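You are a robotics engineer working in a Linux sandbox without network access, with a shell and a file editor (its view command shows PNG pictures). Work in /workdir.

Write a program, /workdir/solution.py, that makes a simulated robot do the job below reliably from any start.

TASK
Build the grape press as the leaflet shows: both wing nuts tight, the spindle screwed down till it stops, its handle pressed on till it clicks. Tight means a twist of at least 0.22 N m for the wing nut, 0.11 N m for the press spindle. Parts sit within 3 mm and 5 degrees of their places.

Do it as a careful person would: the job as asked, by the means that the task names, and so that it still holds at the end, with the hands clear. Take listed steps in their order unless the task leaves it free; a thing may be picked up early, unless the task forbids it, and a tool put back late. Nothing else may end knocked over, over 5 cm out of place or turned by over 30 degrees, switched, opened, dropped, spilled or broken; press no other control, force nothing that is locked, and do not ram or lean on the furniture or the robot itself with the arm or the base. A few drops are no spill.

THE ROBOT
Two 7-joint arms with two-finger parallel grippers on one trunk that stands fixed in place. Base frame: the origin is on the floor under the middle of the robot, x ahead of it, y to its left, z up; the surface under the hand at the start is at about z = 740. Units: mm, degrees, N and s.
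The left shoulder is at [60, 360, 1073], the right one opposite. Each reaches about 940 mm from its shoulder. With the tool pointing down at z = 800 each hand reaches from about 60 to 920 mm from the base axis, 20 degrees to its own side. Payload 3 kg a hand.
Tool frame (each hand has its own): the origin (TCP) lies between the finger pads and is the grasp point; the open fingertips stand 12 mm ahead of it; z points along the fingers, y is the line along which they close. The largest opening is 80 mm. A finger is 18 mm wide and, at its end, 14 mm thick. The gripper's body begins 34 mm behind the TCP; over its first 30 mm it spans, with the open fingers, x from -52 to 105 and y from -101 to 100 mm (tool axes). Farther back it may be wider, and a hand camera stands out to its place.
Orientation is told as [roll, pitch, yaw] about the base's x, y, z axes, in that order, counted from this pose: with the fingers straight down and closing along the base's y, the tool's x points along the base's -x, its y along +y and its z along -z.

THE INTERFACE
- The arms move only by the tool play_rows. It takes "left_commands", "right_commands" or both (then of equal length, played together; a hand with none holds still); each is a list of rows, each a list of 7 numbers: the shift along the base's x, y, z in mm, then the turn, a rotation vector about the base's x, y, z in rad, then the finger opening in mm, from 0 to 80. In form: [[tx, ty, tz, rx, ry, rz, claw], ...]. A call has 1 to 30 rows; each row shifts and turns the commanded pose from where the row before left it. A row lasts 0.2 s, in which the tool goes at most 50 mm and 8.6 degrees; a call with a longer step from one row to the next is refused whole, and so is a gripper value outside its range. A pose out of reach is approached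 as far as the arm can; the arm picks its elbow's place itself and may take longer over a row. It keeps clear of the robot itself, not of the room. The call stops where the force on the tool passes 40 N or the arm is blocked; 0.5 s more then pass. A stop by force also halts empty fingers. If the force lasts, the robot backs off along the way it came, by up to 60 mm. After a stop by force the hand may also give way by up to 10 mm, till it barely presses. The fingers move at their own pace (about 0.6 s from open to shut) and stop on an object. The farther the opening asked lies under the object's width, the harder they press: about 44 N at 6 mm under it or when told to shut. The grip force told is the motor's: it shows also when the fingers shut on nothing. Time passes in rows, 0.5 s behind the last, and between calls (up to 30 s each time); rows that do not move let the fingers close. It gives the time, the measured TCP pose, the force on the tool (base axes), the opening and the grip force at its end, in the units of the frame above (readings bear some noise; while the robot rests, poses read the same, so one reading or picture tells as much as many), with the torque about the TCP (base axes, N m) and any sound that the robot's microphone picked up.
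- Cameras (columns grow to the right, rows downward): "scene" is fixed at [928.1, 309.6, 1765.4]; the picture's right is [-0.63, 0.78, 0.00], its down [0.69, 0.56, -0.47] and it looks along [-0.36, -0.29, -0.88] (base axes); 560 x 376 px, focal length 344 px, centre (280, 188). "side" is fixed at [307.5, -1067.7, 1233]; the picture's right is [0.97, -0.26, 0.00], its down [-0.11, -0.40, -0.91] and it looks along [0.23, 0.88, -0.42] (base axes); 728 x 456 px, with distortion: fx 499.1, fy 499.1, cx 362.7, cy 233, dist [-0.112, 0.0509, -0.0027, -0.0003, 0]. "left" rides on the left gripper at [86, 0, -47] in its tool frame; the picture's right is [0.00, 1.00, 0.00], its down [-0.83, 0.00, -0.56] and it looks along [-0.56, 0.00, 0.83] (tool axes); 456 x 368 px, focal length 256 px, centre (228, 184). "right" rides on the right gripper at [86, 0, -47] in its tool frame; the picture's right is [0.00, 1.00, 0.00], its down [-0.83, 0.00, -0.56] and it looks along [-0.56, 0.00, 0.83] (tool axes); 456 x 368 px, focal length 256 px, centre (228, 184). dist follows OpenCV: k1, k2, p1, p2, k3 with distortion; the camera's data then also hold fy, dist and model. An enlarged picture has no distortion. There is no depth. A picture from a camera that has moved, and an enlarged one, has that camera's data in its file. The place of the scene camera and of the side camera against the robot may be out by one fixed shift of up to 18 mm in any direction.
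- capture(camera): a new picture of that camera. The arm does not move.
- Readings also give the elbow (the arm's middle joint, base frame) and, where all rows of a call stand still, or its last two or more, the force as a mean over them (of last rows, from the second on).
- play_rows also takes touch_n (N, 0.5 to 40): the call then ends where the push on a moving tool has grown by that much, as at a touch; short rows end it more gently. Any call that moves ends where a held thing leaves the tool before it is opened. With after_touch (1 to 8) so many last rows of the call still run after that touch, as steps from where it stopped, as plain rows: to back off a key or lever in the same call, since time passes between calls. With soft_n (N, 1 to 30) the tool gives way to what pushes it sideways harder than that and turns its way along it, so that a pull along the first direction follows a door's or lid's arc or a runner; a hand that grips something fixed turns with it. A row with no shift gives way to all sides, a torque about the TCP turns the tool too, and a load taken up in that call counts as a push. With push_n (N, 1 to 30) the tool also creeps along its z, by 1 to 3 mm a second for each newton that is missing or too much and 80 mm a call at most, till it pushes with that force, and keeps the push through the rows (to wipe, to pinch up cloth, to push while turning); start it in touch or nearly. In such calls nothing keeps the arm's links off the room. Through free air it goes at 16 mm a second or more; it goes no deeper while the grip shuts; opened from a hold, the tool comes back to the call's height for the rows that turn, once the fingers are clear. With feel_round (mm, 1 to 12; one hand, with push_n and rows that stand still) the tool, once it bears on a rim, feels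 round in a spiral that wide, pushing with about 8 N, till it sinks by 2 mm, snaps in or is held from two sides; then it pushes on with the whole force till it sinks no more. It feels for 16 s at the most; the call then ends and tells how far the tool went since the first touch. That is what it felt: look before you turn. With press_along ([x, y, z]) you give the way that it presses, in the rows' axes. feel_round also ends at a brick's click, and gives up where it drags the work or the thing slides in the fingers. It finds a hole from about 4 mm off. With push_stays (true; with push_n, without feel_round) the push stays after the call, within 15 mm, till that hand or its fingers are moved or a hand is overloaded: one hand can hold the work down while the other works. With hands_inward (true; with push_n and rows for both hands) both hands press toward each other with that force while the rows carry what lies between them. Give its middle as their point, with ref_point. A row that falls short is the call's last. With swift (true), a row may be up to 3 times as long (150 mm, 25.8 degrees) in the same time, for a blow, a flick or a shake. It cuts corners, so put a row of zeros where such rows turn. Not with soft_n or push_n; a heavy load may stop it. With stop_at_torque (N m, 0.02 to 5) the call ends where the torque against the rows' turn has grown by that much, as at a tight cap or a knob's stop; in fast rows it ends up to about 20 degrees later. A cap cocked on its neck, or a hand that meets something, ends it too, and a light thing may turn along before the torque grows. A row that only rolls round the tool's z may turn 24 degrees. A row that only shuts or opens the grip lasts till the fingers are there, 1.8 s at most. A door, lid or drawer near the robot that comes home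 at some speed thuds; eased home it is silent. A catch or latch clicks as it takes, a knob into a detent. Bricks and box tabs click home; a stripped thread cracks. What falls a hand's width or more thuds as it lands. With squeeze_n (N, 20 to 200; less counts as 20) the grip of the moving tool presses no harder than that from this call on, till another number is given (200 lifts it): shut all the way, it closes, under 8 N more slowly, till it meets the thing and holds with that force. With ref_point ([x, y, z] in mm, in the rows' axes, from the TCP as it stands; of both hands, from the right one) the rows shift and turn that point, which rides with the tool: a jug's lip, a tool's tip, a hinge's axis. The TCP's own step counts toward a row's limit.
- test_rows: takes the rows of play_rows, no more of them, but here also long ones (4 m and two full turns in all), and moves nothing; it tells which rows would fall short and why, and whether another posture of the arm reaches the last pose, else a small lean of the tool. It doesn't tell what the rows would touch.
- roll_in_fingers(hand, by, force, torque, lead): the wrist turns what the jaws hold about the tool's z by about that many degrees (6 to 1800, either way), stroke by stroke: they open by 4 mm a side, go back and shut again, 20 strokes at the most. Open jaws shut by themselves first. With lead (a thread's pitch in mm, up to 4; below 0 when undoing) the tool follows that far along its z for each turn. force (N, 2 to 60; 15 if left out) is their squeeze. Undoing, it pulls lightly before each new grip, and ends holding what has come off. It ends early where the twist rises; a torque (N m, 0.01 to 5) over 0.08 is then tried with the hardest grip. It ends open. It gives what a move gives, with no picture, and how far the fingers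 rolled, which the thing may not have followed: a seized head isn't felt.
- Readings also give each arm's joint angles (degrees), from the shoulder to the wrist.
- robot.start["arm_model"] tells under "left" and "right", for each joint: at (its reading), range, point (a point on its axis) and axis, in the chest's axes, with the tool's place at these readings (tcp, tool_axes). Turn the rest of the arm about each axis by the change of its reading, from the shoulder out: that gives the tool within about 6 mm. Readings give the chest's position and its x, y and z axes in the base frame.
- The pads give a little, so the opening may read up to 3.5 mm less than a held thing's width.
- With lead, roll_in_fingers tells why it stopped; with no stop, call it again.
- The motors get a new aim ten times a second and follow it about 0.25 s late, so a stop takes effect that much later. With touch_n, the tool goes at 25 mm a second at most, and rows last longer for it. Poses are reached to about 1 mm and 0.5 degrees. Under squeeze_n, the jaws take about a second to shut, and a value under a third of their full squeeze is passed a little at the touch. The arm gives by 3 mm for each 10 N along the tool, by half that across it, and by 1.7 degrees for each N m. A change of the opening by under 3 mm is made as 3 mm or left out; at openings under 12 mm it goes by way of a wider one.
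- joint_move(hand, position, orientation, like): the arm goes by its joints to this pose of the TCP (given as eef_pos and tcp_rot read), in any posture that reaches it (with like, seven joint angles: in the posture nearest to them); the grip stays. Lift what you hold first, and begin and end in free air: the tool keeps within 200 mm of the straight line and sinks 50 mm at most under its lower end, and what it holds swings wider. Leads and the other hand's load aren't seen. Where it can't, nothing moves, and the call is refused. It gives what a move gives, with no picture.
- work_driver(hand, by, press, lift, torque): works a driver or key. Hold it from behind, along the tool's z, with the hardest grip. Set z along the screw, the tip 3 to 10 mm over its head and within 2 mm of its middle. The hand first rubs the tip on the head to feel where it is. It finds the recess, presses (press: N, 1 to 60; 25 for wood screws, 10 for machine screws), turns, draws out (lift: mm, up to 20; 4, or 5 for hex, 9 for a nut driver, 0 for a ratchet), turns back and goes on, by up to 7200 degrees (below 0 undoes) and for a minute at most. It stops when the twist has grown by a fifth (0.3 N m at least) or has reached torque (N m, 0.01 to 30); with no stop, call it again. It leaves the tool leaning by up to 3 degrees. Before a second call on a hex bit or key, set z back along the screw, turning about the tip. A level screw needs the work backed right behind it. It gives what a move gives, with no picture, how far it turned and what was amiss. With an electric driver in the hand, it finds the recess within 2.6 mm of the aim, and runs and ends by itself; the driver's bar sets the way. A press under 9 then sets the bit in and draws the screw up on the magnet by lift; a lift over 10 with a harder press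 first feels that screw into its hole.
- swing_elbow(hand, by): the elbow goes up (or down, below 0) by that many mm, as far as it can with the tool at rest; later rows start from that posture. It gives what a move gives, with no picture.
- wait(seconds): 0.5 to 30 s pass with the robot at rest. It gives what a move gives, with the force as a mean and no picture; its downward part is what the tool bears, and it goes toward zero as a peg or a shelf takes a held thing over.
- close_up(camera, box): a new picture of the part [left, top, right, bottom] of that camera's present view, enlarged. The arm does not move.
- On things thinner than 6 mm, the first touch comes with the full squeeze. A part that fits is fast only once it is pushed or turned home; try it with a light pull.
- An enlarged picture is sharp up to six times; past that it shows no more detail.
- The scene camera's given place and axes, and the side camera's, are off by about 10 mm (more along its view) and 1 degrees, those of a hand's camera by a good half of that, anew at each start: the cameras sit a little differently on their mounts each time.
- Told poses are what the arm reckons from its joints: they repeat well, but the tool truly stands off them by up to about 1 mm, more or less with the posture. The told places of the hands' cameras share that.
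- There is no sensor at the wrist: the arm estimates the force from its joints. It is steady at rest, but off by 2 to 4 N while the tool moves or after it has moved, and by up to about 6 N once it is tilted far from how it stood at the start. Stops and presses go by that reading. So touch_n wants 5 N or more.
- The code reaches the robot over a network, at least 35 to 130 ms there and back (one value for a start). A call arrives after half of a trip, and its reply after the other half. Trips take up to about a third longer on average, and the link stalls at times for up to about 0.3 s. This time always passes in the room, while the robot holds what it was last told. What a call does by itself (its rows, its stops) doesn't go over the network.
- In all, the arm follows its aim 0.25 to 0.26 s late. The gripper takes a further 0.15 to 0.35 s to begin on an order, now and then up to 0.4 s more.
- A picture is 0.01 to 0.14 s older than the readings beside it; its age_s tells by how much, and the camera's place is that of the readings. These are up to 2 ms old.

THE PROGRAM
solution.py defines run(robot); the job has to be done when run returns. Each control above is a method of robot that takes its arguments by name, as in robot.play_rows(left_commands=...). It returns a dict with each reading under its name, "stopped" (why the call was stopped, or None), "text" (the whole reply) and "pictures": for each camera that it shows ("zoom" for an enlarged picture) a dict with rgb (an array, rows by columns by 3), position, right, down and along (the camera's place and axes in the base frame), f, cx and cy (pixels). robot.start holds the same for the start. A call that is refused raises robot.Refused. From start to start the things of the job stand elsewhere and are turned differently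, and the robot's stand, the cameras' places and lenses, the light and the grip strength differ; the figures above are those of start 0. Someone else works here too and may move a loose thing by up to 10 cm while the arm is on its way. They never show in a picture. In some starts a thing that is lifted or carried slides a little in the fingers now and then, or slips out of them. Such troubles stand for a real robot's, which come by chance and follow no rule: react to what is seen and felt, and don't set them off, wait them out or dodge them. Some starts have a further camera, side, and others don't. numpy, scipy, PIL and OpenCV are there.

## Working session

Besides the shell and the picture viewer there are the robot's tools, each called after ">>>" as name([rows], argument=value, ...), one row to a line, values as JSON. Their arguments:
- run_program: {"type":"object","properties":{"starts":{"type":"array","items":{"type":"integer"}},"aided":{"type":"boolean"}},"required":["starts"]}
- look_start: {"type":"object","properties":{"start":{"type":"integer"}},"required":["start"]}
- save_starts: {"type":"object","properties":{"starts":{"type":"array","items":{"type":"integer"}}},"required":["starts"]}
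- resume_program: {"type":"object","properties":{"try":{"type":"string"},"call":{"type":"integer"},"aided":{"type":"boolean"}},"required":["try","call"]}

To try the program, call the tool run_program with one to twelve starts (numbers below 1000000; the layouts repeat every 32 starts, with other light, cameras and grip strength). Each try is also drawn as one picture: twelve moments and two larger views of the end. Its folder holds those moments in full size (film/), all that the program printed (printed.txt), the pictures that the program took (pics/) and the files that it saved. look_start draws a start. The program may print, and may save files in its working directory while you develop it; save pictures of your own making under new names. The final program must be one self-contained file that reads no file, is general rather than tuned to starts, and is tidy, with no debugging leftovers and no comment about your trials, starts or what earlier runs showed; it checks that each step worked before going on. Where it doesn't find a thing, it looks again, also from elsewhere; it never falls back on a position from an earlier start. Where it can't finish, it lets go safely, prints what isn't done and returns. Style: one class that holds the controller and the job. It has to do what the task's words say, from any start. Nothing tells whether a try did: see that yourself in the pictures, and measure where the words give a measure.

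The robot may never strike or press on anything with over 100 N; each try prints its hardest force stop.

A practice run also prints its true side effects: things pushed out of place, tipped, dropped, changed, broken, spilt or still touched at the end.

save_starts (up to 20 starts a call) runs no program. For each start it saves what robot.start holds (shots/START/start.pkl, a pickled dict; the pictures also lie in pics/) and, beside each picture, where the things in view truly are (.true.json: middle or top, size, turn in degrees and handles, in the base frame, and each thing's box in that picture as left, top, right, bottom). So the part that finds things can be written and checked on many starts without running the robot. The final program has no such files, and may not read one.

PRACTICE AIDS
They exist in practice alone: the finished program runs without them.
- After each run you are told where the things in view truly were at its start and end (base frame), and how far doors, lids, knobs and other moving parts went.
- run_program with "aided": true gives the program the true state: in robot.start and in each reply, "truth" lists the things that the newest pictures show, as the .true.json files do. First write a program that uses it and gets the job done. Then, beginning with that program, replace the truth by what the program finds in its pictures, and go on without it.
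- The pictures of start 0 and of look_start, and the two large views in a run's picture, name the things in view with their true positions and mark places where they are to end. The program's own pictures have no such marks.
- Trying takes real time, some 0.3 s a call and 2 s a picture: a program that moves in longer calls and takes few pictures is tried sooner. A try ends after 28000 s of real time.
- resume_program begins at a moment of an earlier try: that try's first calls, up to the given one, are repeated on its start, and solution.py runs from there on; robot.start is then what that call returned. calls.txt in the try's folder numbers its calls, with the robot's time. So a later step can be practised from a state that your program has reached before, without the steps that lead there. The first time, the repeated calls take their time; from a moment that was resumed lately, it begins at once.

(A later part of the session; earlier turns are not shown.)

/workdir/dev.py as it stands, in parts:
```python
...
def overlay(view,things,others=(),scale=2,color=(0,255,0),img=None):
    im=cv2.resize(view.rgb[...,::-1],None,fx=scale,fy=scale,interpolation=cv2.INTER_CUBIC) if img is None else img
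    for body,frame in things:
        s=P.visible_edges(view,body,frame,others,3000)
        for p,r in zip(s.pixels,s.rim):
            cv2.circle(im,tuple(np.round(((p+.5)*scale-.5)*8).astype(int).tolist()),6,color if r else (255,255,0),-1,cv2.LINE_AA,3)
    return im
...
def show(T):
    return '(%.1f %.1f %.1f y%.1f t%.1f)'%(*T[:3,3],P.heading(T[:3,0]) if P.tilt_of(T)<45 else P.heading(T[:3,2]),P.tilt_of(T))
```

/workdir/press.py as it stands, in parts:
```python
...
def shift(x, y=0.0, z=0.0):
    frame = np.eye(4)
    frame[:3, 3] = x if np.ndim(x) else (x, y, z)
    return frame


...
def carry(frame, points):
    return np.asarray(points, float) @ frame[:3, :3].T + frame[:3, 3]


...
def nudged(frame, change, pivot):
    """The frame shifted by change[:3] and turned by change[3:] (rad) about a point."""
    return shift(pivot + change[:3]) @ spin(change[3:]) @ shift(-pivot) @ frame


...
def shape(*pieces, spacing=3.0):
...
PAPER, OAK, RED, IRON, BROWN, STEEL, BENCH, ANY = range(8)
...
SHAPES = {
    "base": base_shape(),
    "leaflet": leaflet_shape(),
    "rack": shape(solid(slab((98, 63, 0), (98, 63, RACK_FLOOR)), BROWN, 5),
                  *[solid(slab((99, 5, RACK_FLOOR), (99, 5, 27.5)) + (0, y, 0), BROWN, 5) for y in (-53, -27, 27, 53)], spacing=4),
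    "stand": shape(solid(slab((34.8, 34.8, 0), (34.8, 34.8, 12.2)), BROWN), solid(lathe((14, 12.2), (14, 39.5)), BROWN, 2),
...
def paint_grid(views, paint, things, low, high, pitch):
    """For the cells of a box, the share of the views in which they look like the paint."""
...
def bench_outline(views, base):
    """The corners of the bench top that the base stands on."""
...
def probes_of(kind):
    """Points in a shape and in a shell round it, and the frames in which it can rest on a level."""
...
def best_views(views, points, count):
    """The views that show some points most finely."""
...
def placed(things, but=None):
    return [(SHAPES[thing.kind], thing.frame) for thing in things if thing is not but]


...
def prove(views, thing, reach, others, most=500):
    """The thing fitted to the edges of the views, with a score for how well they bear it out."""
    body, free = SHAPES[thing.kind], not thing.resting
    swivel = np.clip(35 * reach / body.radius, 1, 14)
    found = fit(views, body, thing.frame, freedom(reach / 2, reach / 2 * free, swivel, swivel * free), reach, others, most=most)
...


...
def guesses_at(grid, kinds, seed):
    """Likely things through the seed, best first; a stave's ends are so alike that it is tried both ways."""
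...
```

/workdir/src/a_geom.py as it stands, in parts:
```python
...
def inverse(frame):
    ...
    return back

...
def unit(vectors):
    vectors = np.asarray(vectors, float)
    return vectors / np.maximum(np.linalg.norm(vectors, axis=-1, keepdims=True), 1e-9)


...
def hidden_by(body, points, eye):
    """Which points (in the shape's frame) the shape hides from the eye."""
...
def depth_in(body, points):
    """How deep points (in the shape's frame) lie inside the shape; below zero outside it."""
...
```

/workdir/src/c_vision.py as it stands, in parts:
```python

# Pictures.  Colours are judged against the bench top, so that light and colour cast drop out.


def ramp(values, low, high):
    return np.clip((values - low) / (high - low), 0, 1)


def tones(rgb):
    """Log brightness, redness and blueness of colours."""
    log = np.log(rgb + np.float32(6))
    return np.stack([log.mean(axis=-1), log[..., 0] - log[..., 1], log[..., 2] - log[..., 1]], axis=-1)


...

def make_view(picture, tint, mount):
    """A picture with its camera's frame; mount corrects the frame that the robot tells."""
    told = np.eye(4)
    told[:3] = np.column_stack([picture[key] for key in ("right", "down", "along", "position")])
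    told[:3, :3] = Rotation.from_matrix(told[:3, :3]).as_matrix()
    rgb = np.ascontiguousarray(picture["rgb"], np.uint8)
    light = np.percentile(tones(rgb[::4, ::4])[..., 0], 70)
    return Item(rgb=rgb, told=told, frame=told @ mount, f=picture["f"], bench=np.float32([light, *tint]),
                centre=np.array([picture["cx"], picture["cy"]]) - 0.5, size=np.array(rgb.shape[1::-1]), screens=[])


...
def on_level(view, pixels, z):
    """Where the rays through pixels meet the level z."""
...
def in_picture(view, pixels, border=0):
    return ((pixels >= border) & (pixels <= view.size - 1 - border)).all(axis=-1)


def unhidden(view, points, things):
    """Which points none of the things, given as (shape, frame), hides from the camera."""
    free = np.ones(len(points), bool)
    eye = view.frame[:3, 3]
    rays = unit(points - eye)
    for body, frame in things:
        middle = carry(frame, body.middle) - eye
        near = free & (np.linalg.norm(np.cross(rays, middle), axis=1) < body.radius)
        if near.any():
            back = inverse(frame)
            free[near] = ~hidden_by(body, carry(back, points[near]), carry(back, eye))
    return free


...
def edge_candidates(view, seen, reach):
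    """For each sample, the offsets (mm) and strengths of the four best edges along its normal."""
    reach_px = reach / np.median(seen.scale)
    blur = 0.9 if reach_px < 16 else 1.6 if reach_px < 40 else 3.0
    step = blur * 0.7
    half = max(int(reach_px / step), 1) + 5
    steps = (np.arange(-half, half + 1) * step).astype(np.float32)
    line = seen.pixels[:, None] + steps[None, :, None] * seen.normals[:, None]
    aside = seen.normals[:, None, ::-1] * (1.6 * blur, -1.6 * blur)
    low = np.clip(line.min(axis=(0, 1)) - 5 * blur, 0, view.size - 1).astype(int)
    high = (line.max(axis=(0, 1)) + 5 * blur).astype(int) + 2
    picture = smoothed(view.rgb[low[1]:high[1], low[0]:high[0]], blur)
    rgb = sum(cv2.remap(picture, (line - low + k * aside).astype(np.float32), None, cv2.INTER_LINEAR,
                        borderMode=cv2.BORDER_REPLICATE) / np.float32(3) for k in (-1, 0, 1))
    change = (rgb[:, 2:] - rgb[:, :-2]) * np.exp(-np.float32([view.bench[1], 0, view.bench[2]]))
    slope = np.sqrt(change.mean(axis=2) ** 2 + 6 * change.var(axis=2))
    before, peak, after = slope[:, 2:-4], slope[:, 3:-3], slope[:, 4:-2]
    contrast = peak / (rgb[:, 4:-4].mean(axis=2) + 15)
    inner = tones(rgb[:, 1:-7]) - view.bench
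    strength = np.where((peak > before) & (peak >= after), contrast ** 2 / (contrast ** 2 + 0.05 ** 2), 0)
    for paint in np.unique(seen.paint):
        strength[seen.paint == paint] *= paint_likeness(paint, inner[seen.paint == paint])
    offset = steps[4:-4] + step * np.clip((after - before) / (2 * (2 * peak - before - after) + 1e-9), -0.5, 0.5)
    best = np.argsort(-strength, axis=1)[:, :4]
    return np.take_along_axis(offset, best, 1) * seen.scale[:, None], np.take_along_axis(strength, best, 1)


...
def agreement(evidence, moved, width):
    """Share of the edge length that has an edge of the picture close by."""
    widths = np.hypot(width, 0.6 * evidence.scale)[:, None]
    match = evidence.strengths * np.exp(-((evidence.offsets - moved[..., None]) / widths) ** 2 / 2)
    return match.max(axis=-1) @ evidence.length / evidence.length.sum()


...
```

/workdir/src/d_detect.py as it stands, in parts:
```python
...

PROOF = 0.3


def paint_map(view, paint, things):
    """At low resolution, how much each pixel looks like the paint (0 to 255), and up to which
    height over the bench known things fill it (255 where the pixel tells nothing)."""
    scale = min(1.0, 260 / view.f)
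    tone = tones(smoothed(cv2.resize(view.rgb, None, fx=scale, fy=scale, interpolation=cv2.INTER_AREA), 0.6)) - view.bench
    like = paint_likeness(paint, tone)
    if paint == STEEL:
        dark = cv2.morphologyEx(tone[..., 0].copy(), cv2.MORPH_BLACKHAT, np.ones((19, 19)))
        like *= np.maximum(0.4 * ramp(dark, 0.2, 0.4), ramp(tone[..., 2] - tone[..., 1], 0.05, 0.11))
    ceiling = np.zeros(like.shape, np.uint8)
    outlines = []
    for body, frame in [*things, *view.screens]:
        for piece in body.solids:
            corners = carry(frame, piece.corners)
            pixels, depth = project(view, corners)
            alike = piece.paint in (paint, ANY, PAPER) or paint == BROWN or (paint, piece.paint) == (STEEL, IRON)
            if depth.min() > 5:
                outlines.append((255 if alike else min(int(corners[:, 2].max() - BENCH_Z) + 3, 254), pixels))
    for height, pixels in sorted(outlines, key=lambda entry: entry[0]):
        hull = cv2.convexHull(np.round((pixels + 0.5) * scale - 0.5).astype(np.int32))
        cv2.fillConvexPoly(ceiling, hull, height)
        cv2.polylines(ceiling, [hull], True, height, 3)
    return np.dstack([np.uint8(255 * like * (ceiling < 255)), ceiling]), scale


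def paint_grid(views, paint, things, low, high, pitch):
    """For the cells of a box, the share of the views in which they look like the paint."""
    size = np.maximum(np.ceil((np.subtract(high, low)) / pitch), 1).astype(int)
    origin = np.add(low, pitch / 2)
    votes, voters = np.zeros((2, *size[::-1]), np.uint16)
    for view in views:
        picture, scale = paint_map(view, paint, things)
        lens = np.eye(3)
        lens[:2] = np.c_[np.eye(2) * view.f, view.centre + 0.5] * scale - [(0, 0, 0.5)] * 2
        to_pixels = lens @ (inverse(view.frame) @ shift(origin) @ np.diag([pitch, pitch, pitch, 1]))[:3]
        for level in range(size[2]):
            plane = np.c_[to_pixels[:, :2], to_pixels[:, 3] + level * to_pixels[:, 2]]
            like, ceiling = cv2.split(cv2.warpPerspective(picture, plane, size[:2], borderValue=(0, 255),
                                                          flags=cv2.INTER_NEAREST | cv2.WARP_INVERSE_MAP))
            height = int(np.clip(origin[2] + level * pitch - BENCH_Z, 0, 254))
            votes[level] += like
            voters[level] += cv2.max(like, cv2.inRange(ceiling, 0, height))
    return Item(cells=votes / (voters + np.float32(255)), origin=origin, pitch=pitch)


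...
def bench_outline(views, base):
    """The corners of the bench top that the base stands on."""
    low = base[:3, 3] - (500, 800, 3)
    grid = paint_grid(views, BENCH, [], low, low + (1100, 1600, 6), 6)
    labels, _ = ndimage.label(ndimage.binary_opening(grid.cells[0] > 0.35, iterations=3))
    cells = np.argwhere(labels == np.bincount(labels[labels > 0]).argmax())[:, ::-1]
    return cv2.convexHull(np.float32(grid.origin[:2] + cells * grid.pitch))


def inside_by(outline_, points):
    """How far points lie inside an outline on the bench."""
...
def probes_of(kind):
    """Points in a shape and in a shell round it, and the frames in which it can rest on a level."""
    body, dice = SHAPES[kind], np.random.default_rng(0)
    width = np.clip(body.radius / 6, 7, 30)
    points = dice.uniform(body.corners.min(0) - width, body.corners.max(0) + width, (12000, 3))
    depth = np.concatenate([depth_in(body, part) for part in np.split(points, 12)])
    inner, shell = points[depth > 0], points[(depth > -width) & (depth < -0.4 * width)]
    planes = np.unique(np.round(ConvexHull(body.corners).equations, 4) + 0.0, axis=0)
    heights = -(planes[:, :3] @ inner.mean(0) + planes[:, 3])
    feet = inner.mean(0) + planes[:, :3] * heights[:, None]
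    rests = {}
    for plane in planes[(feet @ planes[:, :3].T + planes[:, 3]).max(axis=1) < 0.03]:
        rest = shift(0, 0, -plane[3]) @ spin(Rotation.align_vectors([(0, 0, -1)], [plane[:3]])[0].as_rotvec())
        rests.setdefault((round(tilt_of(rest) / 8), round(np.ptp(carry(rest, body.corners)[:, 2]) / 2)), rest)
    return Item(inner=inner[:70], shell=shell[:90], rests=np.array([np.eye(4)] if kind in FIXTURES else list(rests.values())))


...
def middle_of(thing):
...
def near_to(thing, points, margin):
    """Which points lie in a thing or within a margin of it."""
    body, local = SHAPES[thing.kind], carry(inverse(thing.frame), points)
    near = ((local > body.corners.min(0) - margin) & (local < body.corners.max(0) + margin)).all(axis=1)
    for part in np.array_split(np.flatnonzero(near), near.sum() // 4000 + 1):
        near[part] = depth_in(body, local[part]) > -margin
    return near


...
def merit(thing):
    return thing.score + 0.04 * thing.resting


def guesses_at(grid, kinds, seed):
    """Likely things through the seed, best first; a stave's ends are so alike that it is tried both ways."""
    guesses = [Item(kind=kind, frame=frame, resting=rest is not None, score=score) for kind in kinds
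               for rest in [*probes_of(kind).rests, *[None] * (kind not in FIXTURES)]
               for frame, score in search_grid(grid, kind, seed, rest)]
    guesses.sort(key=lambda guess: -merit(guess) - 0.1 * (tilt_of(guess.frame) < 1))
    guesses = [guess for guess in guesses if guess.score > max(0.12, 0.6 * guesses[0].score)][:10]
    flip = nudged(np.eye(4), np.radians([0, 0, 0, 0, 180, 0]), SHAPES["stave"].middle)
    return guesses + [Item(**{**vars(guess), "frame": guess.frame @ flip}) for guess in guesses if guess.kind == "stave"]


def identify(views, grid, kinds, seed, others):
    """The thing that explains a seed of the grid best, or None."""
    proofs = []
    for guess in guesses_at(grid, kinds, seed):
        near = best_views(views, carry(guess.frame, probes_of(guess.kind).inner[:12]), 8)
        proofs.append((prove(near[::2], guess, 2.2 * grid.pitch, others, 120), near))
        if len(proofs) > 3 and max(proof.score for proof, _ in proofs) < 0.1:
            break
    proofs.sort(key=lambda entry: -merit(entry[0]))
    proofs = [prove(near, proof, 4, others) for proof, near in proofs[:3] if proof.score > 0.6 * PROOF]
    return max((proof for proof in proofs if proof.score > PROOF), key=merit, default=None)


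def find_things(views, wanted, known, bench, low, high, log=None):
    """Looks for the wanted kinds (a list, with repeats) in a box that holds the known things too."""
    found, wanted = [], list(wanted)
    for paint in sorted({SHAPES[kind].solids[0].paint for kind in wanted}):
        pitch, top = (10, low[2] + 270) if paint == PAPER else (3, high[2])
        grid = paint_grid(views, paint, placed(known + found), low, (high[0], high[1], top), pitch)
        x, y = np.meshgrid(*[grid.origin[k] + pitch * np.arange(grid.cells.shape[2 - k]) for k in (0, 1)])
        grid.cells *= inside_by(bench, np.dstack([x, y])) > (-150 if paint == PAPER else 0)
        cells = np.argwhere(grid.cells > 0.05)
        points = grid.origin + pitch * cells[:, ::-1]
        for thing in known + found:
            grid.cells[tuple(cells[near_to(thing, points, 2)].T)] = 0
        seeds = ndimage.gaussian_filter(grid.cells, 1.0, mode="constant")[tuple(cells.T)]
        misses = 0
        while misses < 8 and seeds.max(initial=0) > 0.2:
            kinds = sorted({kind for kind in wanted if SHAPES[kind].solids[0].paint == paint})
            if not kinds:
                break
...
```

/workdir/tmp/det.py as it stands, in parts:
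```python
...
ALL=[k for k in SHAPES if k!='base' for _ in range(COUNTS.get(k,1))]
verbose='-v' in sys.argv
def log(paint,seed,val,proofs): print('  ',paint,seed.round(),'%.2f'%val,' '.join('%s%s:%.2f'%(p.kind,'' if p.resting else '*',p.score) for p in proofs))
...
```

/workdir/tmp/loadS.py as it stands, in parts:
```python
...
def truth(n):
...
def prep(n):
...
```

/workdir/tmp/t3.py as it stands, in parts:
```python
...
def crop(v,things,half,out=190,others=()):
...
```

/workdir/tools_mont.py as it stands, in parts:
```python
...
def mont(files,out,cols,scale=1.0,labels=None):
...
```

```bash
cd /workdir; cat > tmp/t4.py <<'E'
from loadS import *
ims=[]
for n in (0,3):
  V,base=prep(n);B=base['left']; known=[Item(kind='base',frame=B)]
  low=B[:3,3]-(500,800,3); g=paint_grid(V,BENCH,[],low,low+(1100,1600,6),6)
  bench=bench_outline(V,B)
  im=np.uint8(255*np.dstack([g.cells[0]]*3)).copy(); cv2.polylines(im,[((bench-g.origin[:2])/6).astype(np.int32)],True,(0,255,0)); ims.append(im.transpose(1,0,2)[::-1,::-1].copy())
  low=np.r_[bench[:,0].min(0),740]; high=np.r_[bench[:,0].max(0),1010]
  g=paint_grid(V,PAPER,placed(known),low,high,10)
  seed=g.origin+10*np.array(np.unravel_index(ndimage.gaussian_filter(g.cells,1).argmax(),g.cells.shape)[::-1])
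  for gs in guesses_at(g,['leaflet'],seed):
    near=best_views(V,carry(gs.frame,probes_of('leaflet').inner[:12]),8)
    p=prove(near,gs,22,[]); print(show(gs.frame),gs.score,show(p.frame),p.score)
  ims+=[cv2.resize(overlay(v,[(SHAPES['leaflet'],p.frame)],scale=1),(300,242),interpolation=cv2.INTER_AREA) for v in near[:4]]
mont(ims,'/workdir/tmp/m.png',5,1)
E
cd tmp; OMP_NUM_THREADS=1 python t4.py
```

```text
(1145.6 108.6 740.0 y-149.4 t0.0) 0.4742494700937384 (1159.7 115.0 740.0 y-154.2 t0.0) 0.017358329198704656
(837.0 127.8 740.0 y1.0 t0.0) 0.46425202257280784 (857.8 110.7 740.0 y5.5 t0.0) 0.2046359189537398
(1032.5 163.2 740.0 y176.9 t0.0) 0.4395906969650634 (1021.3 180.3 740.0 y178.6 t0.0) 0.06134153073574235
(857.8 231.5 740.0 y6.4 t0.0) 0.47747487173659403 (863.1 231.7 740.0 y2.1 t0.0) 0.02020008075528572
(1071.2 275.5 740.0 y-179.6 t0.0) 0.4470521189475668 (1055.2 266.1 740.0 y175.8 t0.0) 0.03940370132857863
(1144.1 257.7 740.0 y-160.6 t0.0) 0.42831514089116973 (1130.6 226.8 740.0 y-166.0 t0.0) 0.03602591837653395
```

View /workdir/tmp/m.png

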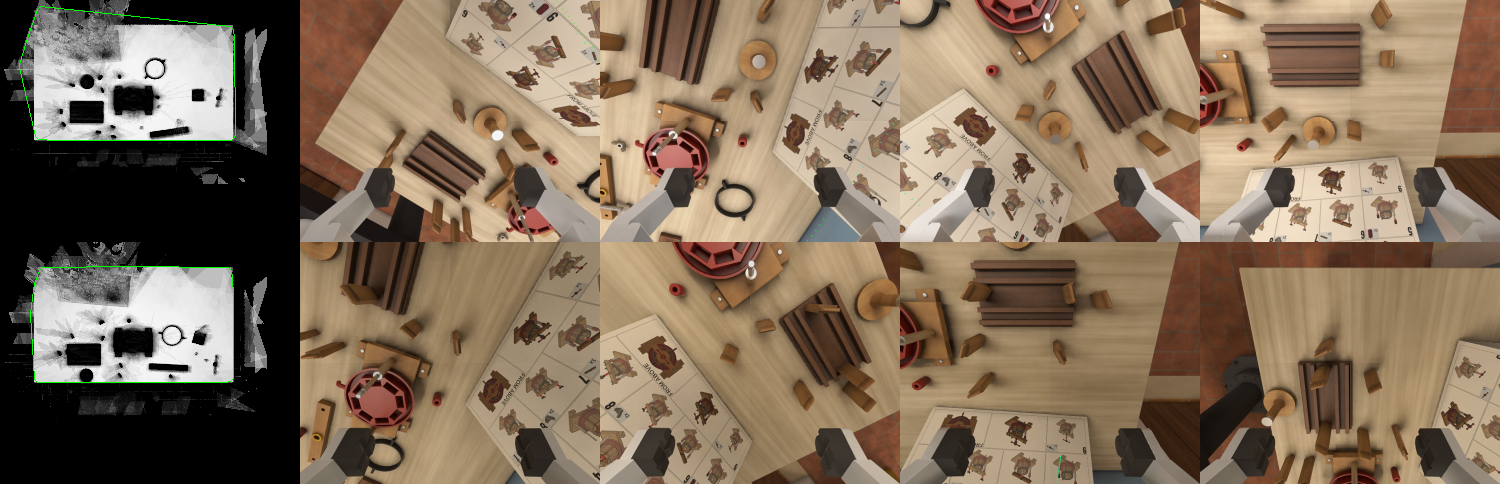

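```bash
cd /workdir; python - <<'E'
s=open('src/c_vision.py').read()
s=s.replace("""    log = np.log(rgb + np.float32(6))
    return np.stack([log.mean(axis=-1), log[..., 0] - log[..., 1], log[..., 2] - log[..., 1]], axis=-1)
""","""    return cv2.transform(np.log(rgb + np.float32(6)), np.float32([THIRDS, (1, -1, 0), (0, -1, 1)]))
""")
s=s.replace("def ramp(","THIRDS = np.full(3, 1 / 3, np.float32)\n\n\ndef ramp(",1).replace("drop out.\n\n\nTHIRDS","drop out.\n\nTHIRDS")
s=s.replace("""    return ((pixels >= border) & (pixels <= view.size - 1 - border)).all(axis=-1)""",
"""    inside = (pixels >= border) & (pixels <= view.size - 1 - border)
    return inside[..., 0] & inside[..., 1]""")
s=s.replace("""    rays = unit(points - eye)
    for body, frame in things:
        middle = carry(frame, body.middle) - eye
        near = free & (np.linalg.norm(np.cross(rays, middle), axis=1) < body.radius)
        if near.any():
            back = inverse(frame)
            free[near] = ~hidden_by(body, carry(back, points[near]), carry(back, eye))
    return free
""","""    middles = np.reshape([frame[:3, :3] @ body.middle + frame[:3, 3] for body, frame in things], (-1, 3)) - eye
    beside = (middles ** 2).sum(axis=1)[:, None] - (middles @ unit(points - eye).T) ** 2
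    crossed = beside < np.array([body.radius ** 2 for body, _ in things])[:, None]
    for k in np.flatnonzero(crossed.any(axis=1)):
        near, back = free & crossed[k], inverse(things[k][1])
        free[near] = ~hidden_by(things[k][0], carry(back, points[near]), carry(back, eye))
    return free
""")
s=s.replace("""    slope = np.sqrt(change.mean(axis=2) ** 2 + 6 * change.var(axis=2))""","""    slope = np.sqrt(np.abs(6 * (change * change) @ THIRDS - 5 * (change @ THIRDS) ** 2))""")
s=s.replace("(rgb[:, 4:-4].mean(axis=2) + 15)","(rgb[:, 4:-4] @ THIRDS + 15)")
s=s.replace("""    widths = np.hypot(width, 0.6 * evidence.scale)[:, None]
    match = evidence.strengths * np.exp(-((evidence.offsets - moved[..., None]) / widths) ** 2 / 2)
    return match.max(axis=-1) @ evidence.length / evidence.length.sum()""",
"""    widths = np.hypot(width, 0.6 * evidence.scale)
    match = [strength * np.exp(-np.float32((offset - moved) / widths) ** 2 / 2)
             for offset, strength in zip(evidence.offsets.T, evidence.strengths.T)]
    return np.max(match, axis=0) @ evidence.length / evidence.length.sum()""")
s=s.replace("""    low = np.clip(line.min(axis=(0, 1)) - 5 * blur, 0, view.size - 1).astype(int)
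    high = (line.max(axis=(0, 1)) + 5 * blur).astype(int) + 2
""","""    low = np.maximum(seen.pixels.min(axis=0) - steps[-1] - 5 * blur, 0).astype(int)
    high = (seen.pixels.max(axis=0) + steps[-1] + 5 * blur).astype(int) + 2
""")
open('src/c_vision.py','w').write(s)
s=open('src/d_detect.py').read()
s=s.replace("grid.cells[0] > 0.35","grid.cells[0] > 0.6")
s=s.replace("""    depth = np.concatenate([depth_in(body, part) for part in np.split(points, 12)])
""","""    if kind == "leaflet":
        points = points[(points[:, 0] < 80) & (np.abs(points[:, 2] - 40) < 35)]
    depth = np.concatenate([depth_in(body, part) for part in np.array_split(points, 12)])
""")
s=s.replace("pitch, top = (10, low[2] + 270) if paint == PAPER else (3, high[2])\n        grid = paint_grid(views, paint, placed(known + found), low, (high[0], high[1], top), pitch)","pitch = 8 if paint == PAPER else 3\n        grid = paint_grid(views, paint, placed(known + found), low, high, pitch)")
s=s.replace("""    body, local = SHAPES[thing.kind], carry(inverse(thing.frame), points)
    near = ((local > body.corners.min(0) - margin) & (local < body.corners.max(0) + margin)).all(axis=1)
    for part in np.array_split(np.flatnonzero(near), near.sum() // 4000 + 1):
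        near[part] = depth_in(body, local[part]) > -margin
""","""    body = SHAPES[thing.kind]
    near = (points - middle_of(thing)) ** 2 @ np.ones(3) < (body.radius + margin) ** 2
    for part in np.array_split(np.flatnonzero(near), near.sum() // 2000 + 1):
        near[part] = depth_in(body, carry(inverse(thing.frame), points[part])) > -margin
""")
s=s.replace("""        grid.cells *= inside_by(bench, np.dstack([x, y])) > (-150 if paint == PAPER else 0)
        cells = np.argwhere(grid.cells > 0.05)
""","""        grid.cells *= inside_by(bench, np.dstack([x, y])) > 0
        cells = np.argwhere(grid.cells > 0.2)
""")
s=s.replace("""    return max((proof for proof in proofs if proof.score > PROOF), key=merit, default=None)""","""    print(' '.join('%s%s:%.2f'%(p.kind,'' if p.resting else '*',p.score) for p in proofs),end='') if VERBOSE else 0
    return max((proof for proof in proofs if proof.score > PROOF), key=merit, default=None)""").replace("PROOF = 0.3","PROOF = 0.3\nVERBOSE = False")
open('src/d_detect.py','w').write(s)
s=open('src/a_geom.py').read()
s=s.replace("return vectors / np.maximum(np.linalg.norm(vectors, axis=-1, keepdims=True), 1e-9)","return vectors / np.sqrt(np.einsum(\"...i,...i\", vectors, vectors) + 1e-18)[..., None]")
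open('src/a_geom.py','w').write(s)
E
sed -i "s/^verbose='-v' in sys.argv/verbose=P.VERBOSE='-v' in sys.argv/" tmp/det.py
cd tmp; OMP_NUM_THREADS=1 python det.py -v 0 | cut -c1-150 | head -64
```

```text
   0 [881.  -9. 768.] 0.93 
leaflet:0.34   0 [873. 151. 768.] 0.92 leaflet:0.34
stave:0.64 stave:0.64 stave*:0.64   1 [771. 101. 766.] 0.95 stave:0.64
stave:0.64 stave*:0.64 stave:0.64   1 [480.  23. 756.] 0.95 stave:0.64
ram:0.59 ram:0.59 ram*:0.61   1 [771. 185. 750.] 0.95 ram:0.59
stave:0.60 stave:0.60 stave*:0.60   1 [702.  89. 754.] 0.95 stave:0.60
stave:0.59 stave*:0.59 stave:0.57   1 [420.  17. 750.] 0.93 stave:0.59
stave:0.63 stave:0.63 stave*:0.63   1 [450. 119. 762.] 0.93 stave:0.63
stave:0.63 stave:0.65 stave*:0.63   1 [729. 272. 772.] 0.92 stave:0.65
stave:0.64 stave:0.64 stave*:0.66   1 [495. 317. 762.] 0.91 stave:0.64
stave:0.65 stave:0.65 stave*:0.67   1 [567. 332. 772.] 0.90 stave:0.65
   1 [720. 173. 768.] 0.89 
beam:0.56 beam:0.37 beam:0.39   1 [ 438. -283.  756.] 0.85 beam:0.56
sleeve:0.50 sleeve*:0.52 sleeve:0.50   2 [777. -16. 756.] 0.95 sleeve:0.50
sleeve:0.45 sleeve:0.44 sleeve*:0.46   2 [ 654. -244.  774.] 0.87 sleeve:0.45
handle:0.65 handle*:0.60 handle*:0.60   2 [ 654. -610.  748.] 0.81 handle:0.65
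hoop:0.71 hoop:0.71 hoop:0.60   3 [ 783. -181.  748.] 0.92 hoop:0.71
stand:0.48   4 [ 690. -463.  754.] 0.84 stand:0.48
   4 [570. 494. 808.] 0.79 
   4 [573. 491. 828.] 0.78 
   4 [543. 491. 820.] 0.78 
   4 [555. 491. 840.] 0.76 
   4 [429. 488. 814.] 0.76 
   4 [ 645. -463.  768.] 0.75 
   4 [549. 494. 798.] 0.75 
rack:0.42 rack:0.42 rack:0.34   4 [621. 206. 760.] 0.75 rack:0.42
nut*:0.38 nut:0.30 nut:0.27   5 [ 516. -370.  762.] 0.93 nut*:0.38
   5 [1077. -256.  772.] 0.87 
   5 [1062. -253.  786.] 0.87 
nut*:0.22   5 [1077. -277.  768.] 0.87 
   5 [1068. -130.  778.] 0.87 
   5 [1056. -139.  792.] 0.86 
nut*:0.17 spindle*:0.21   5 [1077. -178.  768.] 0.86 
nut*:0.17   5 [1077. -148.  768.] 0.86 
   5 [1065. -157.  786.] 0.86 
0 27s [-239. -593.] [451. 601.]  leaflet:0.34 handle:0.65 stand:0.48 rack:0.42 [nut* 0.38 e149.4 t152/0] MISSING ['nut', 'spindle']
```

```bash
cd /workdir; python - <<'E'
s=open('src/d_detect.py').read()
s=s.replace("def paint_map(view, paint, things):","def paint_map(view, paint, things, bench):")
s=s.replace("""    ceiling = np.zeros(like.shape, np.uint8)
""","""    ceiling = np.zeros(like.shape, np.uint8)
    if bench is not None and paint != OAK:
        coarse = np.mgrid[2:like.shape[1]:4, 2:like.shape[0]:4].T / scale
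        beyond = inside_by(bench, on_level(view, coarse.reshape(-1, 2), BENCH_Z)) < 0
        ceiling = cv2.resize(np.uint8(255 * beyond).reshape(coarse.shape[:2]), like.shape[::-1], interpolation=cv2.INTER_NEAREST)
""")
s=s.replace("""        cv2.fillConvexPoly(ceiling, hull, height)
        cv2.polylines(ceiling, [hull], True, height, 3)
""","""        cv2.fillConvexPoly(filled, hull, height)
        cv2.polylines(filled, [hull], True, height, 3)
    ceiling = np.maximum(ceiling, filled)
""").replace("    outlines = []\n","    outlines, filled = [], np.zeros_like(ceiling)\n")
s=s.replace("def paint_grid(views, paint, things, low, high, pitch):","def paint_grid(views, paint, things, bench, low, high, pitch):").replace("paint_map(view, paint, things)\n","paint_map(view, paint, things, bench)\n")
s=s.replace("paint_grid(views, BENCH, [], low,","paint_grid(views, BENCH, [], None, low,").replace("placed(known + found), low, high, pitch)","placed(known + found), bench, low, high, pitch)")
open('src/d_detect.py','w').write(s)
E
cat > tmp/t5.py <<'E'
from t3 import *
ims=[]
for n in map(int,sys.argv[1:]):
  V,base=prep(n); T=truth(n); known=[Item(kind='base',frame=base['left'])]
  bench=bench_outline(V,base['left'])
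  t=[t for t in T if t.kind=='spindle'][0]
  lo,hi=np.r_[t.centre[:2]-160,740],np.r_[t.centre[:2]+160,790]
  F=find_things(V,['hoop','beam','stand'],known,bench,lo,hi)
  g=paint_grid(V,STEEL,placed(known+F),bench,lo+(90,90,0),hi-(90,90,0),3)
  pr=[]
  for gs in guesses_at(g,['spindle'],t.centre):
    near=best_views(V,carry(gs.frame,probes_of('spindle').inner[:12]),8)
    p=prove(near,gs,6.6,placed(known+F)); pr.append((p,gs.score))
  print(n,t.centre,t.tilt,' '.join('%s%.2f>%.2f(e%.0f)'%('' if p.resting else '*',s,p.score,np.linalg.norm(middle_of(p)-t.centre)) for p,s in pr))
  p=max(pr,key=lambda x:x[0].score)[0]
  ims+=[crop(v,[(SHAPES[t.kind],p.frame)],55,150) for v in near[:4]]
  ims+=[cv2.resize(np.uint8(255*np.dstack([g.cells[k].T[::-1,::-1]]*3)),(150,150)) for k in range(0,12,2)]
mont(ims,'/workdir/tmp/m.png',10,1)
E
cd tmp; OMP_NUM_THREADS=1 python t5.py 0 3 6 8 11
```

```text
0 [ 492. -366.  760.] 104 0.51>0.18(e35) *0.51>0.34(e2) 0.46>0.17(e30) *0.49>0.23(e12) *0.49>0.25(e35) 0.44>0.26(e14) 0.39>0.19(e29) 0.36>0.17(e31)
3 [ 759. -351.  761.] 70 *0.50>0.49(e2) *0.49>0.50(e2) *0.48>0.49(e2) 0.44>0.26(e9) 0.40>0.19(e20) 0.37>0.23(e28) 0.34>0.22(e28)
6 [ 561. -195.  758.] 100 *0.56>0.41(e7) *0.55>0.50(e2) 0.51>0.34(e7) *0.53>0.50(e2) 0.45>0.24(e14) 0.42>0.26(e7) 0.40>0.29(e32)
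8 [ 681. -476.  751.] 84 0.52>0.50(e1) *0.50>0.50(e0) *0.48>0.50(e0) 0.39>0.30(e1) *0.42>0.25(e29) 0.38>0.21(e39) 0.38>0.20(e41) 0.35>0.20(e39)
11 [620. -95. 751.] 84 0.52>0.37(e5) *0.52>0.40(e5) *0.49>0.31(e4) *0.42>0.37(e3) 0.36>0.28(e42) 0.36>0.22(e38) 0.35>0.20(e38) 0.32>0.29(e6)
```

View /workdir/tmp/m.png

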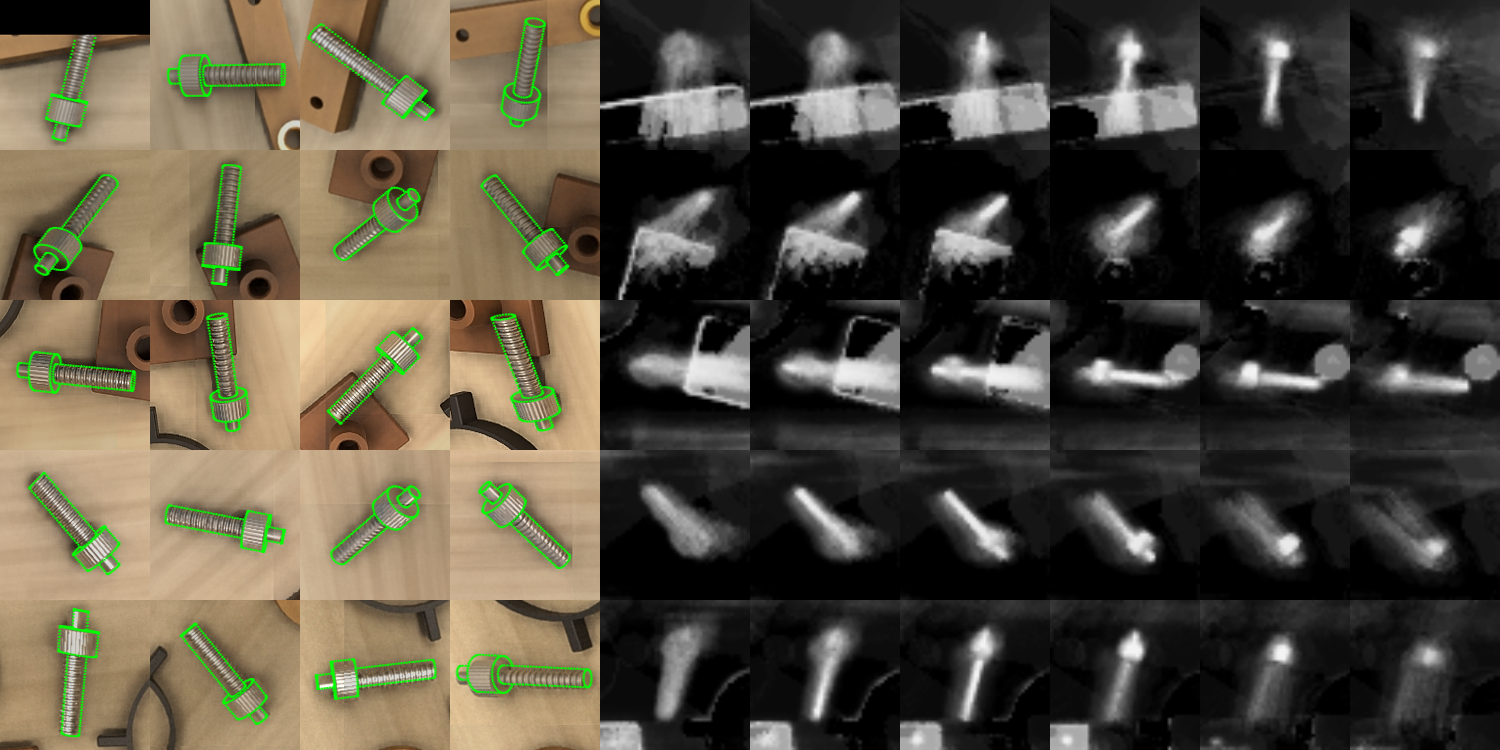

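```bash
cd /workdir; python - <<'E'
s=open('src/c_vision.py').read()
s=s.replace("""    inner = tones(rgb[:, 1:-7]) - view.bench
""","""    tone = tones(rgb) - view.bench
    inner, outer = tone[:, 1:-7], tone[:, 7:-1]
""")
s=s.replace("""    offset = steps[4:-4]""","""    strength *= 1 - 0.8 * steel_sheen(outer) * (seen.rim & (seen.paint == STEEL))[:, None]
    offset = steps[4:-4]""")
s=s.replace("def make_view(","""def steel_sheen(tone):
    return ramp(tone[..., 2] - tone[..., 1], 0.05, 0.11)


def make_view(""")
open('src/c_vision.py','w').write(s)
s=open('src/d_detect.py').read()
s=s.replace("ramp(tone[..., 2] - tone[..., 1], 0.05, 0.11))","steel_sheen(tone))")
s=s.replace("""    return thing.score + 0.04 * thing.resting
""","""    \"\"\"The score, with credit for a plain rest and for explaining much.\"\"\"
    return thing.score + 0.04 * thing.resting + 0.1 * np.log(SHAPES[thing.kind].radius)


def lookalikes(thing):
    \"\"\"Other ways in which a thing could lie and look nearly the same.\"\"\"
    changes = {"stave": [nudged(np.eye(4), np.radians([0, 0, 0, 0, 180, 0]), SHAPES["stave"].middle)],
               "spindle": [shift(0, 0, step) for step in (-6, -3, 3, 6)]}.get(thing.kind, [])
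    others = [Item(**{**vars(thing), "frame": thing.frame @ change}) for change in changes]
    for other in others * thing.resting:
        other.frame[2, 3] += BENCH_Z - carry(other.frame, SHAPES[thing.kind].corners)[:, 2].min()
    return others
""")
i=s.index('    guesses = [guess for guess in guesses if guess.score >'); j=s.index('def find_things')
s=s[:i]+'''    return [guess for guess in guesses if guess.score > max(0.12, 0.6 * guesses[0].score)][:10]


def identify(views, grid, kinds, seed, others):
    """The thing that explains a seed of the grid best, or None."""
    proofs = []
    for guess in guesses_at(grid, kinds, seed):
        near = best_views(views, carry(guess.frame, probes_of(guess.kind).inner[:12]), 8)
        proofs.append((prove(near[::2], guess, 2.2 * grid.pitch, others, 120), near))
        if len(proofs) > 3 and max(proof.score for proof, _ in proofs) < 0.1:
            break
    proofs = sorted((entry for entry in proofs if entry[0].score > 0.15), key=lambda entry: -merit(entry[0]))[:3]
    proofs = [prove(near, thing, 4, others, 250) for proof, near in proofs for thing in [proof, *lookalikes(proof)]]
    print(' '.join('%s%s:%.2f'%(p.kind,'' if p.resting else '*',p.score) for p in sorted(proofs,key=merit)[::-1][:4]),end='') if VERBOSE else 0
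    return max((proof for proof in proofs if proof.score > PROOF.get(proof.kind, 0.33)), key=merit, default=None)


'''+s[j:]
s=s.replace('PROOF = 0.3','PROOF = {"leaflet": 0.2, "rack": 0.25}').replace("Likely things through the seed, best first; a stave's ends are so alike that it is tried both ways.","Likely things through the seed, best first.")
open('src/d_detect.py','w').write(s)
E
cd tmp; python -c "import loadS"; (OMP_NUM_THREADS=1 python det.py 0 1 2 3 4 5 > o1.txt 2>&1 & OMP_NUM_THREADS=1 python det.py 6 7 8 9 10 11 >o2.txt 2>&1; wait); cat o1.txt o2.txt | grep -v ' left \| right '
```

```text
0 26s [-239. -593.] [451. 601.]  leaflet:0.37 handle:0.65 stand:0.48 rack:0.42 MISSING ['spindle']
1 22s [-239. -599.] [457. 601.]  leaflet:0.41 [stave* 0.74 e0.3 t45/46] handle:0.66 stand:0.43 rack:0.42 
2 27s [-239. -599.] [451. 601.]  leaflet:0.22 [stave* 0.56 e0.8 t89/90] handle:0.65 stand:0.46 [spindle* 0.43 e1.3 t83/84] MISSING ['rack', 'nut', 'nut']
3 23s [-239. -593.] [451. 601.]  leaflet:0.33 [stave* 0.64 e1.5 t0/0] [stave* 0.65 e1.4 t0/0] handle:0.65 stand:0.46 rack:0.41 [spindle* 0.48 e1.9 t68/70] 
4 27s [-239. -599.] [451. 601.]  leaflet:0.29 [stave* 0.65 e0.8 t0/0] [sleeve* 0.49 e2.1 t178/0] [sleeve* 0.42 e1.8 t1/0] handle:0.64 stand:0.49 [spindle* 0.44 e1.5 t82/84] MISSING ['rack', 'nut', 'nut']
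5 24s [-239. -593.] [451. 607.]  leaflet:0.43 [stave* 0.64 e0.2 t0/0] [sleeve* 0.54 e2.4 t177/0] handle:0.66 stand:0.54 rack:0.45 [spindle 0.42 e1.9 t83/84] 
6 25s [-239. -593.] [451. 607.]  leaflet:0.31 [stave* 0.64 e2.1 t0/0] [sleeve* 0.56 e2.4 t2/0] [sleeve* 0.51 e1.8 t176/0] handle:0.75 stand:0.60 rack:0.41 [spindle* 0.49 e1.7 t101/100] MISSING ['nut', 'nut']
7 26s [-239. -593.] [451. 601.]  leaflet:0.35 [sleeve 0.40 e1.1 t0/0] handle:0.71 stand:0.57 rack:0.44 [spindle* 0.47 e1.2 t84/84] MISSING ['nut']
8 23s [-239. -599.] [499. 601.]  leaflet:0.36 handle:0.70 stand:0.53 rack:0.40 MISSING ['nut', 'nut']
9 24s [-239. -599.] [451. 607.]  leaflet:0.24 [stave* 0.64 e0.5 t0/0] [beam 0.42 e13.5 t0/0] [sleeve* 0.54 e1.5 t178/0] [sleeve 0.37 e0.4 t0/0] handle:0.67 stand:0.51 rack:0.45 MISSING ['nut', 'nut']
10 22s [-239. -599.] [451. 613.]  leaflet:0.32 [stave* 0.62 e0.4 t0/0] [stave* 0.60 e0.9 t0/0] [stave* 0.70 e0.8 t0/0] [beam 0.42 e1.0 t0/0] [sleeve 0.35 e0.5 t0/0] handle:0.61 stand:0.43 rack:0.39 [spindle 0.36 e1.0 t83/84] 
11 22s [-239. -599.] [451. 601.]  leaflet:0.24 [ram* 0.61 e1.2 t0/0] [stave* 0.61 e1.7 t90/90] [stave* 0.59 e2.2 t0/0] [stave* 0.66 e1.9 t90/90] handle:0.67 [sleeve* 0.44 e1.0 t2/0] [sleeve 0.37 e0.7 t0/0] stand:0.53 rack:0.38 [spindle* 0.38 e1.2 t84/84] 
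```

```bash
cd /workdir/tmp; (OMP_NUM_THREADS=1 python det.py -v 2 0 > o1.txt 2>&1 & OMP_NUM_THREADS=1 python det.py -v 8 9 >o2.txt 2>&1; wait); cat o1.txt o2.txt | grep '  [45] \[\|^[0-9]' | cut -c1-130; python -c "
from loadS import *
for n in (2,0,8,9): print(n,[(t.kind,t.centre.tolist()) for t in truth(n) if t.kind in('nut','spindle')])"
```

```text
   4 [883. 100. 778.] 0.89 
   4 [895. 100. 798.] 0.85 
   4 [883. 142. 774.] 0.82 
stand:0.46   4 [ 688. -266.  756.] 0.81 stand:0.46
   4 [898. 115. 778.] 0.77 
   4 [883. 130. 792.] 0.76 
   4 [913. 124. 766.] 0.75 
   4 [883. 115. 762.] 0.75 
   4 [ 643. -266.  768.] 0.74 
spindle:0.21 spindle:0.21 spindle:0.21 spindle:0.20   5 [889.  61. 772.] 0.93 
spindle:0.18 spindle:0.17 spindle:0.15 spindle:0.15   5 [901.  43. 756.] 0.93 
spindle*:0.26 spindle*:0.26 spindle*:0.25 spindle*:0.25   5 [868. 139. 762.] 0.92 
spindle*:0.23 spindle*:0.23 spindle*:0.22 spindle*:0.22   5 [874.  73. 762.] 0.92 
spindle:0.20 spindle:0.20 spindle:0.20 spindle:0.20   5 [880.  55. 790.] 0.92 
spindle:0.21 spindle:0.20 spindle:0.20 spindle:0.20   5 [916.  43. 772.] 0.92 
spindle*:0.14 spindle*:0.14 spindle*:0.14 spindle*:0.11   5 [937.  46. 762.] 0.91 
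spindle*:0.43 spindle*:0.42 spindle*:0.42 spindle*:0.42   5 [757. -20. 762.] 0.91 spindle*:0.43
nut:0.18 nut*:0.16 nut*:0.16   5 [880.  55. 754.] 0.91 
2 29s [-239. -599.] [451. 601.]  leaflet:0.22 [stave* 0.56 e0.8 t89/90] handle:0.65 stand:0.46 [spindle* 0.43 e1.3 t83/84] MISSING
stand:0.48   4 [ 690. -463.  754.] 0.84 stand:0.48
   4 [ 645. -463.  768.] 0.75 
rack:0.42 rack:0.42 rack:0.34   4 [621. 206. 760.] 0.75 rack:0.42
spindle*:0.32 spindle*:0.32 spindle*:0.32 spindle*:0.32   5 [ 516. -370.  762.] 0.93 
nut:0.65 nut*:0.28 nut:0.23   5 [ 474. -145.  750.] 0.82 nut:0.65
nut:0.62 nut:0.28 nut:0.26   5 [ 600. -247.  750.] 0.76 nut:0.62
spindle*:0.32 spindle*:0.32 spindle*:0.32 spindle*:0.32   5 [ 486. -364.  762.] 0.76 
   5 [699. -79. 748.] 0.75 
   5 [684. -61. 748.] 0.74 
   5 [708. -85. 766.] 0.73 
   5 [ 711. -106.  768.] 0.70 
spindle*:0.32 spindle*:0.32 spindle*:0.32 spindle*:0.32   5 [ 465. -361.  768.] 0.70 
   5 [633. -58. 748.] 0.69 
0 24s [-239. -593.] [451. 601.]  leaflet:0.37 handle:0.65 stand:0.48 rack:0.42 MISSING ['spindle']
stand:0.53   4 [ 588. -467.  756.] 0.85 stand:0.53
   4 [ 546. -464.  768.] 0.77 
rack:0.40 rack:0.33   4 [522. 208. 756.] 0.76 rack:0.40
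spindle:0.48 spindle:0.48 spindle:0.48 spindle*:0.48   5 [ 663. -488.  762.] 0.90 spindle:0.48
nut:0.19 nut:0.19 nut:0.18   5 [ 978. -101.  760.] 0.87 
nut:0.20 nut:0.19 nut:0.19   5 [ 990. -116.  750.] 0.86 
nut*:0.23 nut:0.15 nut*:0.19   5 [ 993. -176.  750.] 0.86 
   5 [ 960. -119.  772.] 0.86 
nut:0.19 nut:0.17 nut*:0.17   5 [ 981. -161.  760.] 0.86 
nut:0.27 nut:0.24 nut:0.17   5 [993. -92. 748.] 0.85 
nut:0.20 nut:0.18 nut:0.15   5 [ 978. -134.  760.] 0.85 
nut:0.14 nut:0.13 nut*:0.16   5 [ 996. -215.  748.] 0.85 
8 24s [-239. -599.] [499. 601.]  leaflet:0.36 handle:0.70 stand:0.53 rack:0.40 MISSING ['nut', 'nut']
   4 [901.  66. 778.] 0.90 
   4 [913.  66. 798.] 0.84 
stand:0.51   4 [ 691. -366.  754.] 0.84 stand:0.51
   4 [904.  84. 790.] 0.81 
   4 [913.  75. 762.] 0.80 
   4 [922.  93. 772.] 0.78 
   4 [ 646. -363.  768.] 0.77 
rack:0.45 rack:0.30   4 [595. 300. 762.] 0.77 rack:0.45
spindle:0.44 spindle:0.44 spindle:0.44 spindle:0.43   5 [ 703. -183.  762.] 0.93 spindle:0.44
   5 [928.  12. 750.] 0.93 
   5 [925.  12. 772.] 0.92 
   5 [961.  15. 750.] 0.92 
   5 [913.  27. 762.] 0.91 
   5 [946.  12. 766.] 0.91 
   5 [916.  24. 792.] 0.91 
nut*:0.21 nut:0.16 nut*:0.19   5 [886.  99. 756.] 0.91 
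nut:0.16 nut:0.13 nut:0.13   5 [901.  33. 780.] 0.91 
9 23s [-239. -599.] [451. 607.]  leaflet:0.24 [stave* 0.64 e0.5 t0/0] [beam 0.42 e13.5 t0/0] [sleeve* 0.54 e1.5 t178/0] [sleeve 0.
2 [('nut', [803.0, -250.0, 750.0]), ('nut', [508.0, 211.0, 750.0]), ('spindle', [773.0, -30.0, 751.0])]
0 [('nut', [476.0, -146.0, 750.0]), ('nut', [602.0, -250.0, 750.0]), ('spindle', [492.0, -366.0, 760.0])]
8 [('nut', [568.0, -566.0, 750.0]), ('nut', [337.0, -121.0, 750.0]), ('spindle', [681.0, -476.0, 751.0])]
9 [('nut', [498.0, -53.0, 750.0]), ('nut', [629.0, -177.0, 750.0]), ('spindle', [716.0, -168.0, 751.0])]
```

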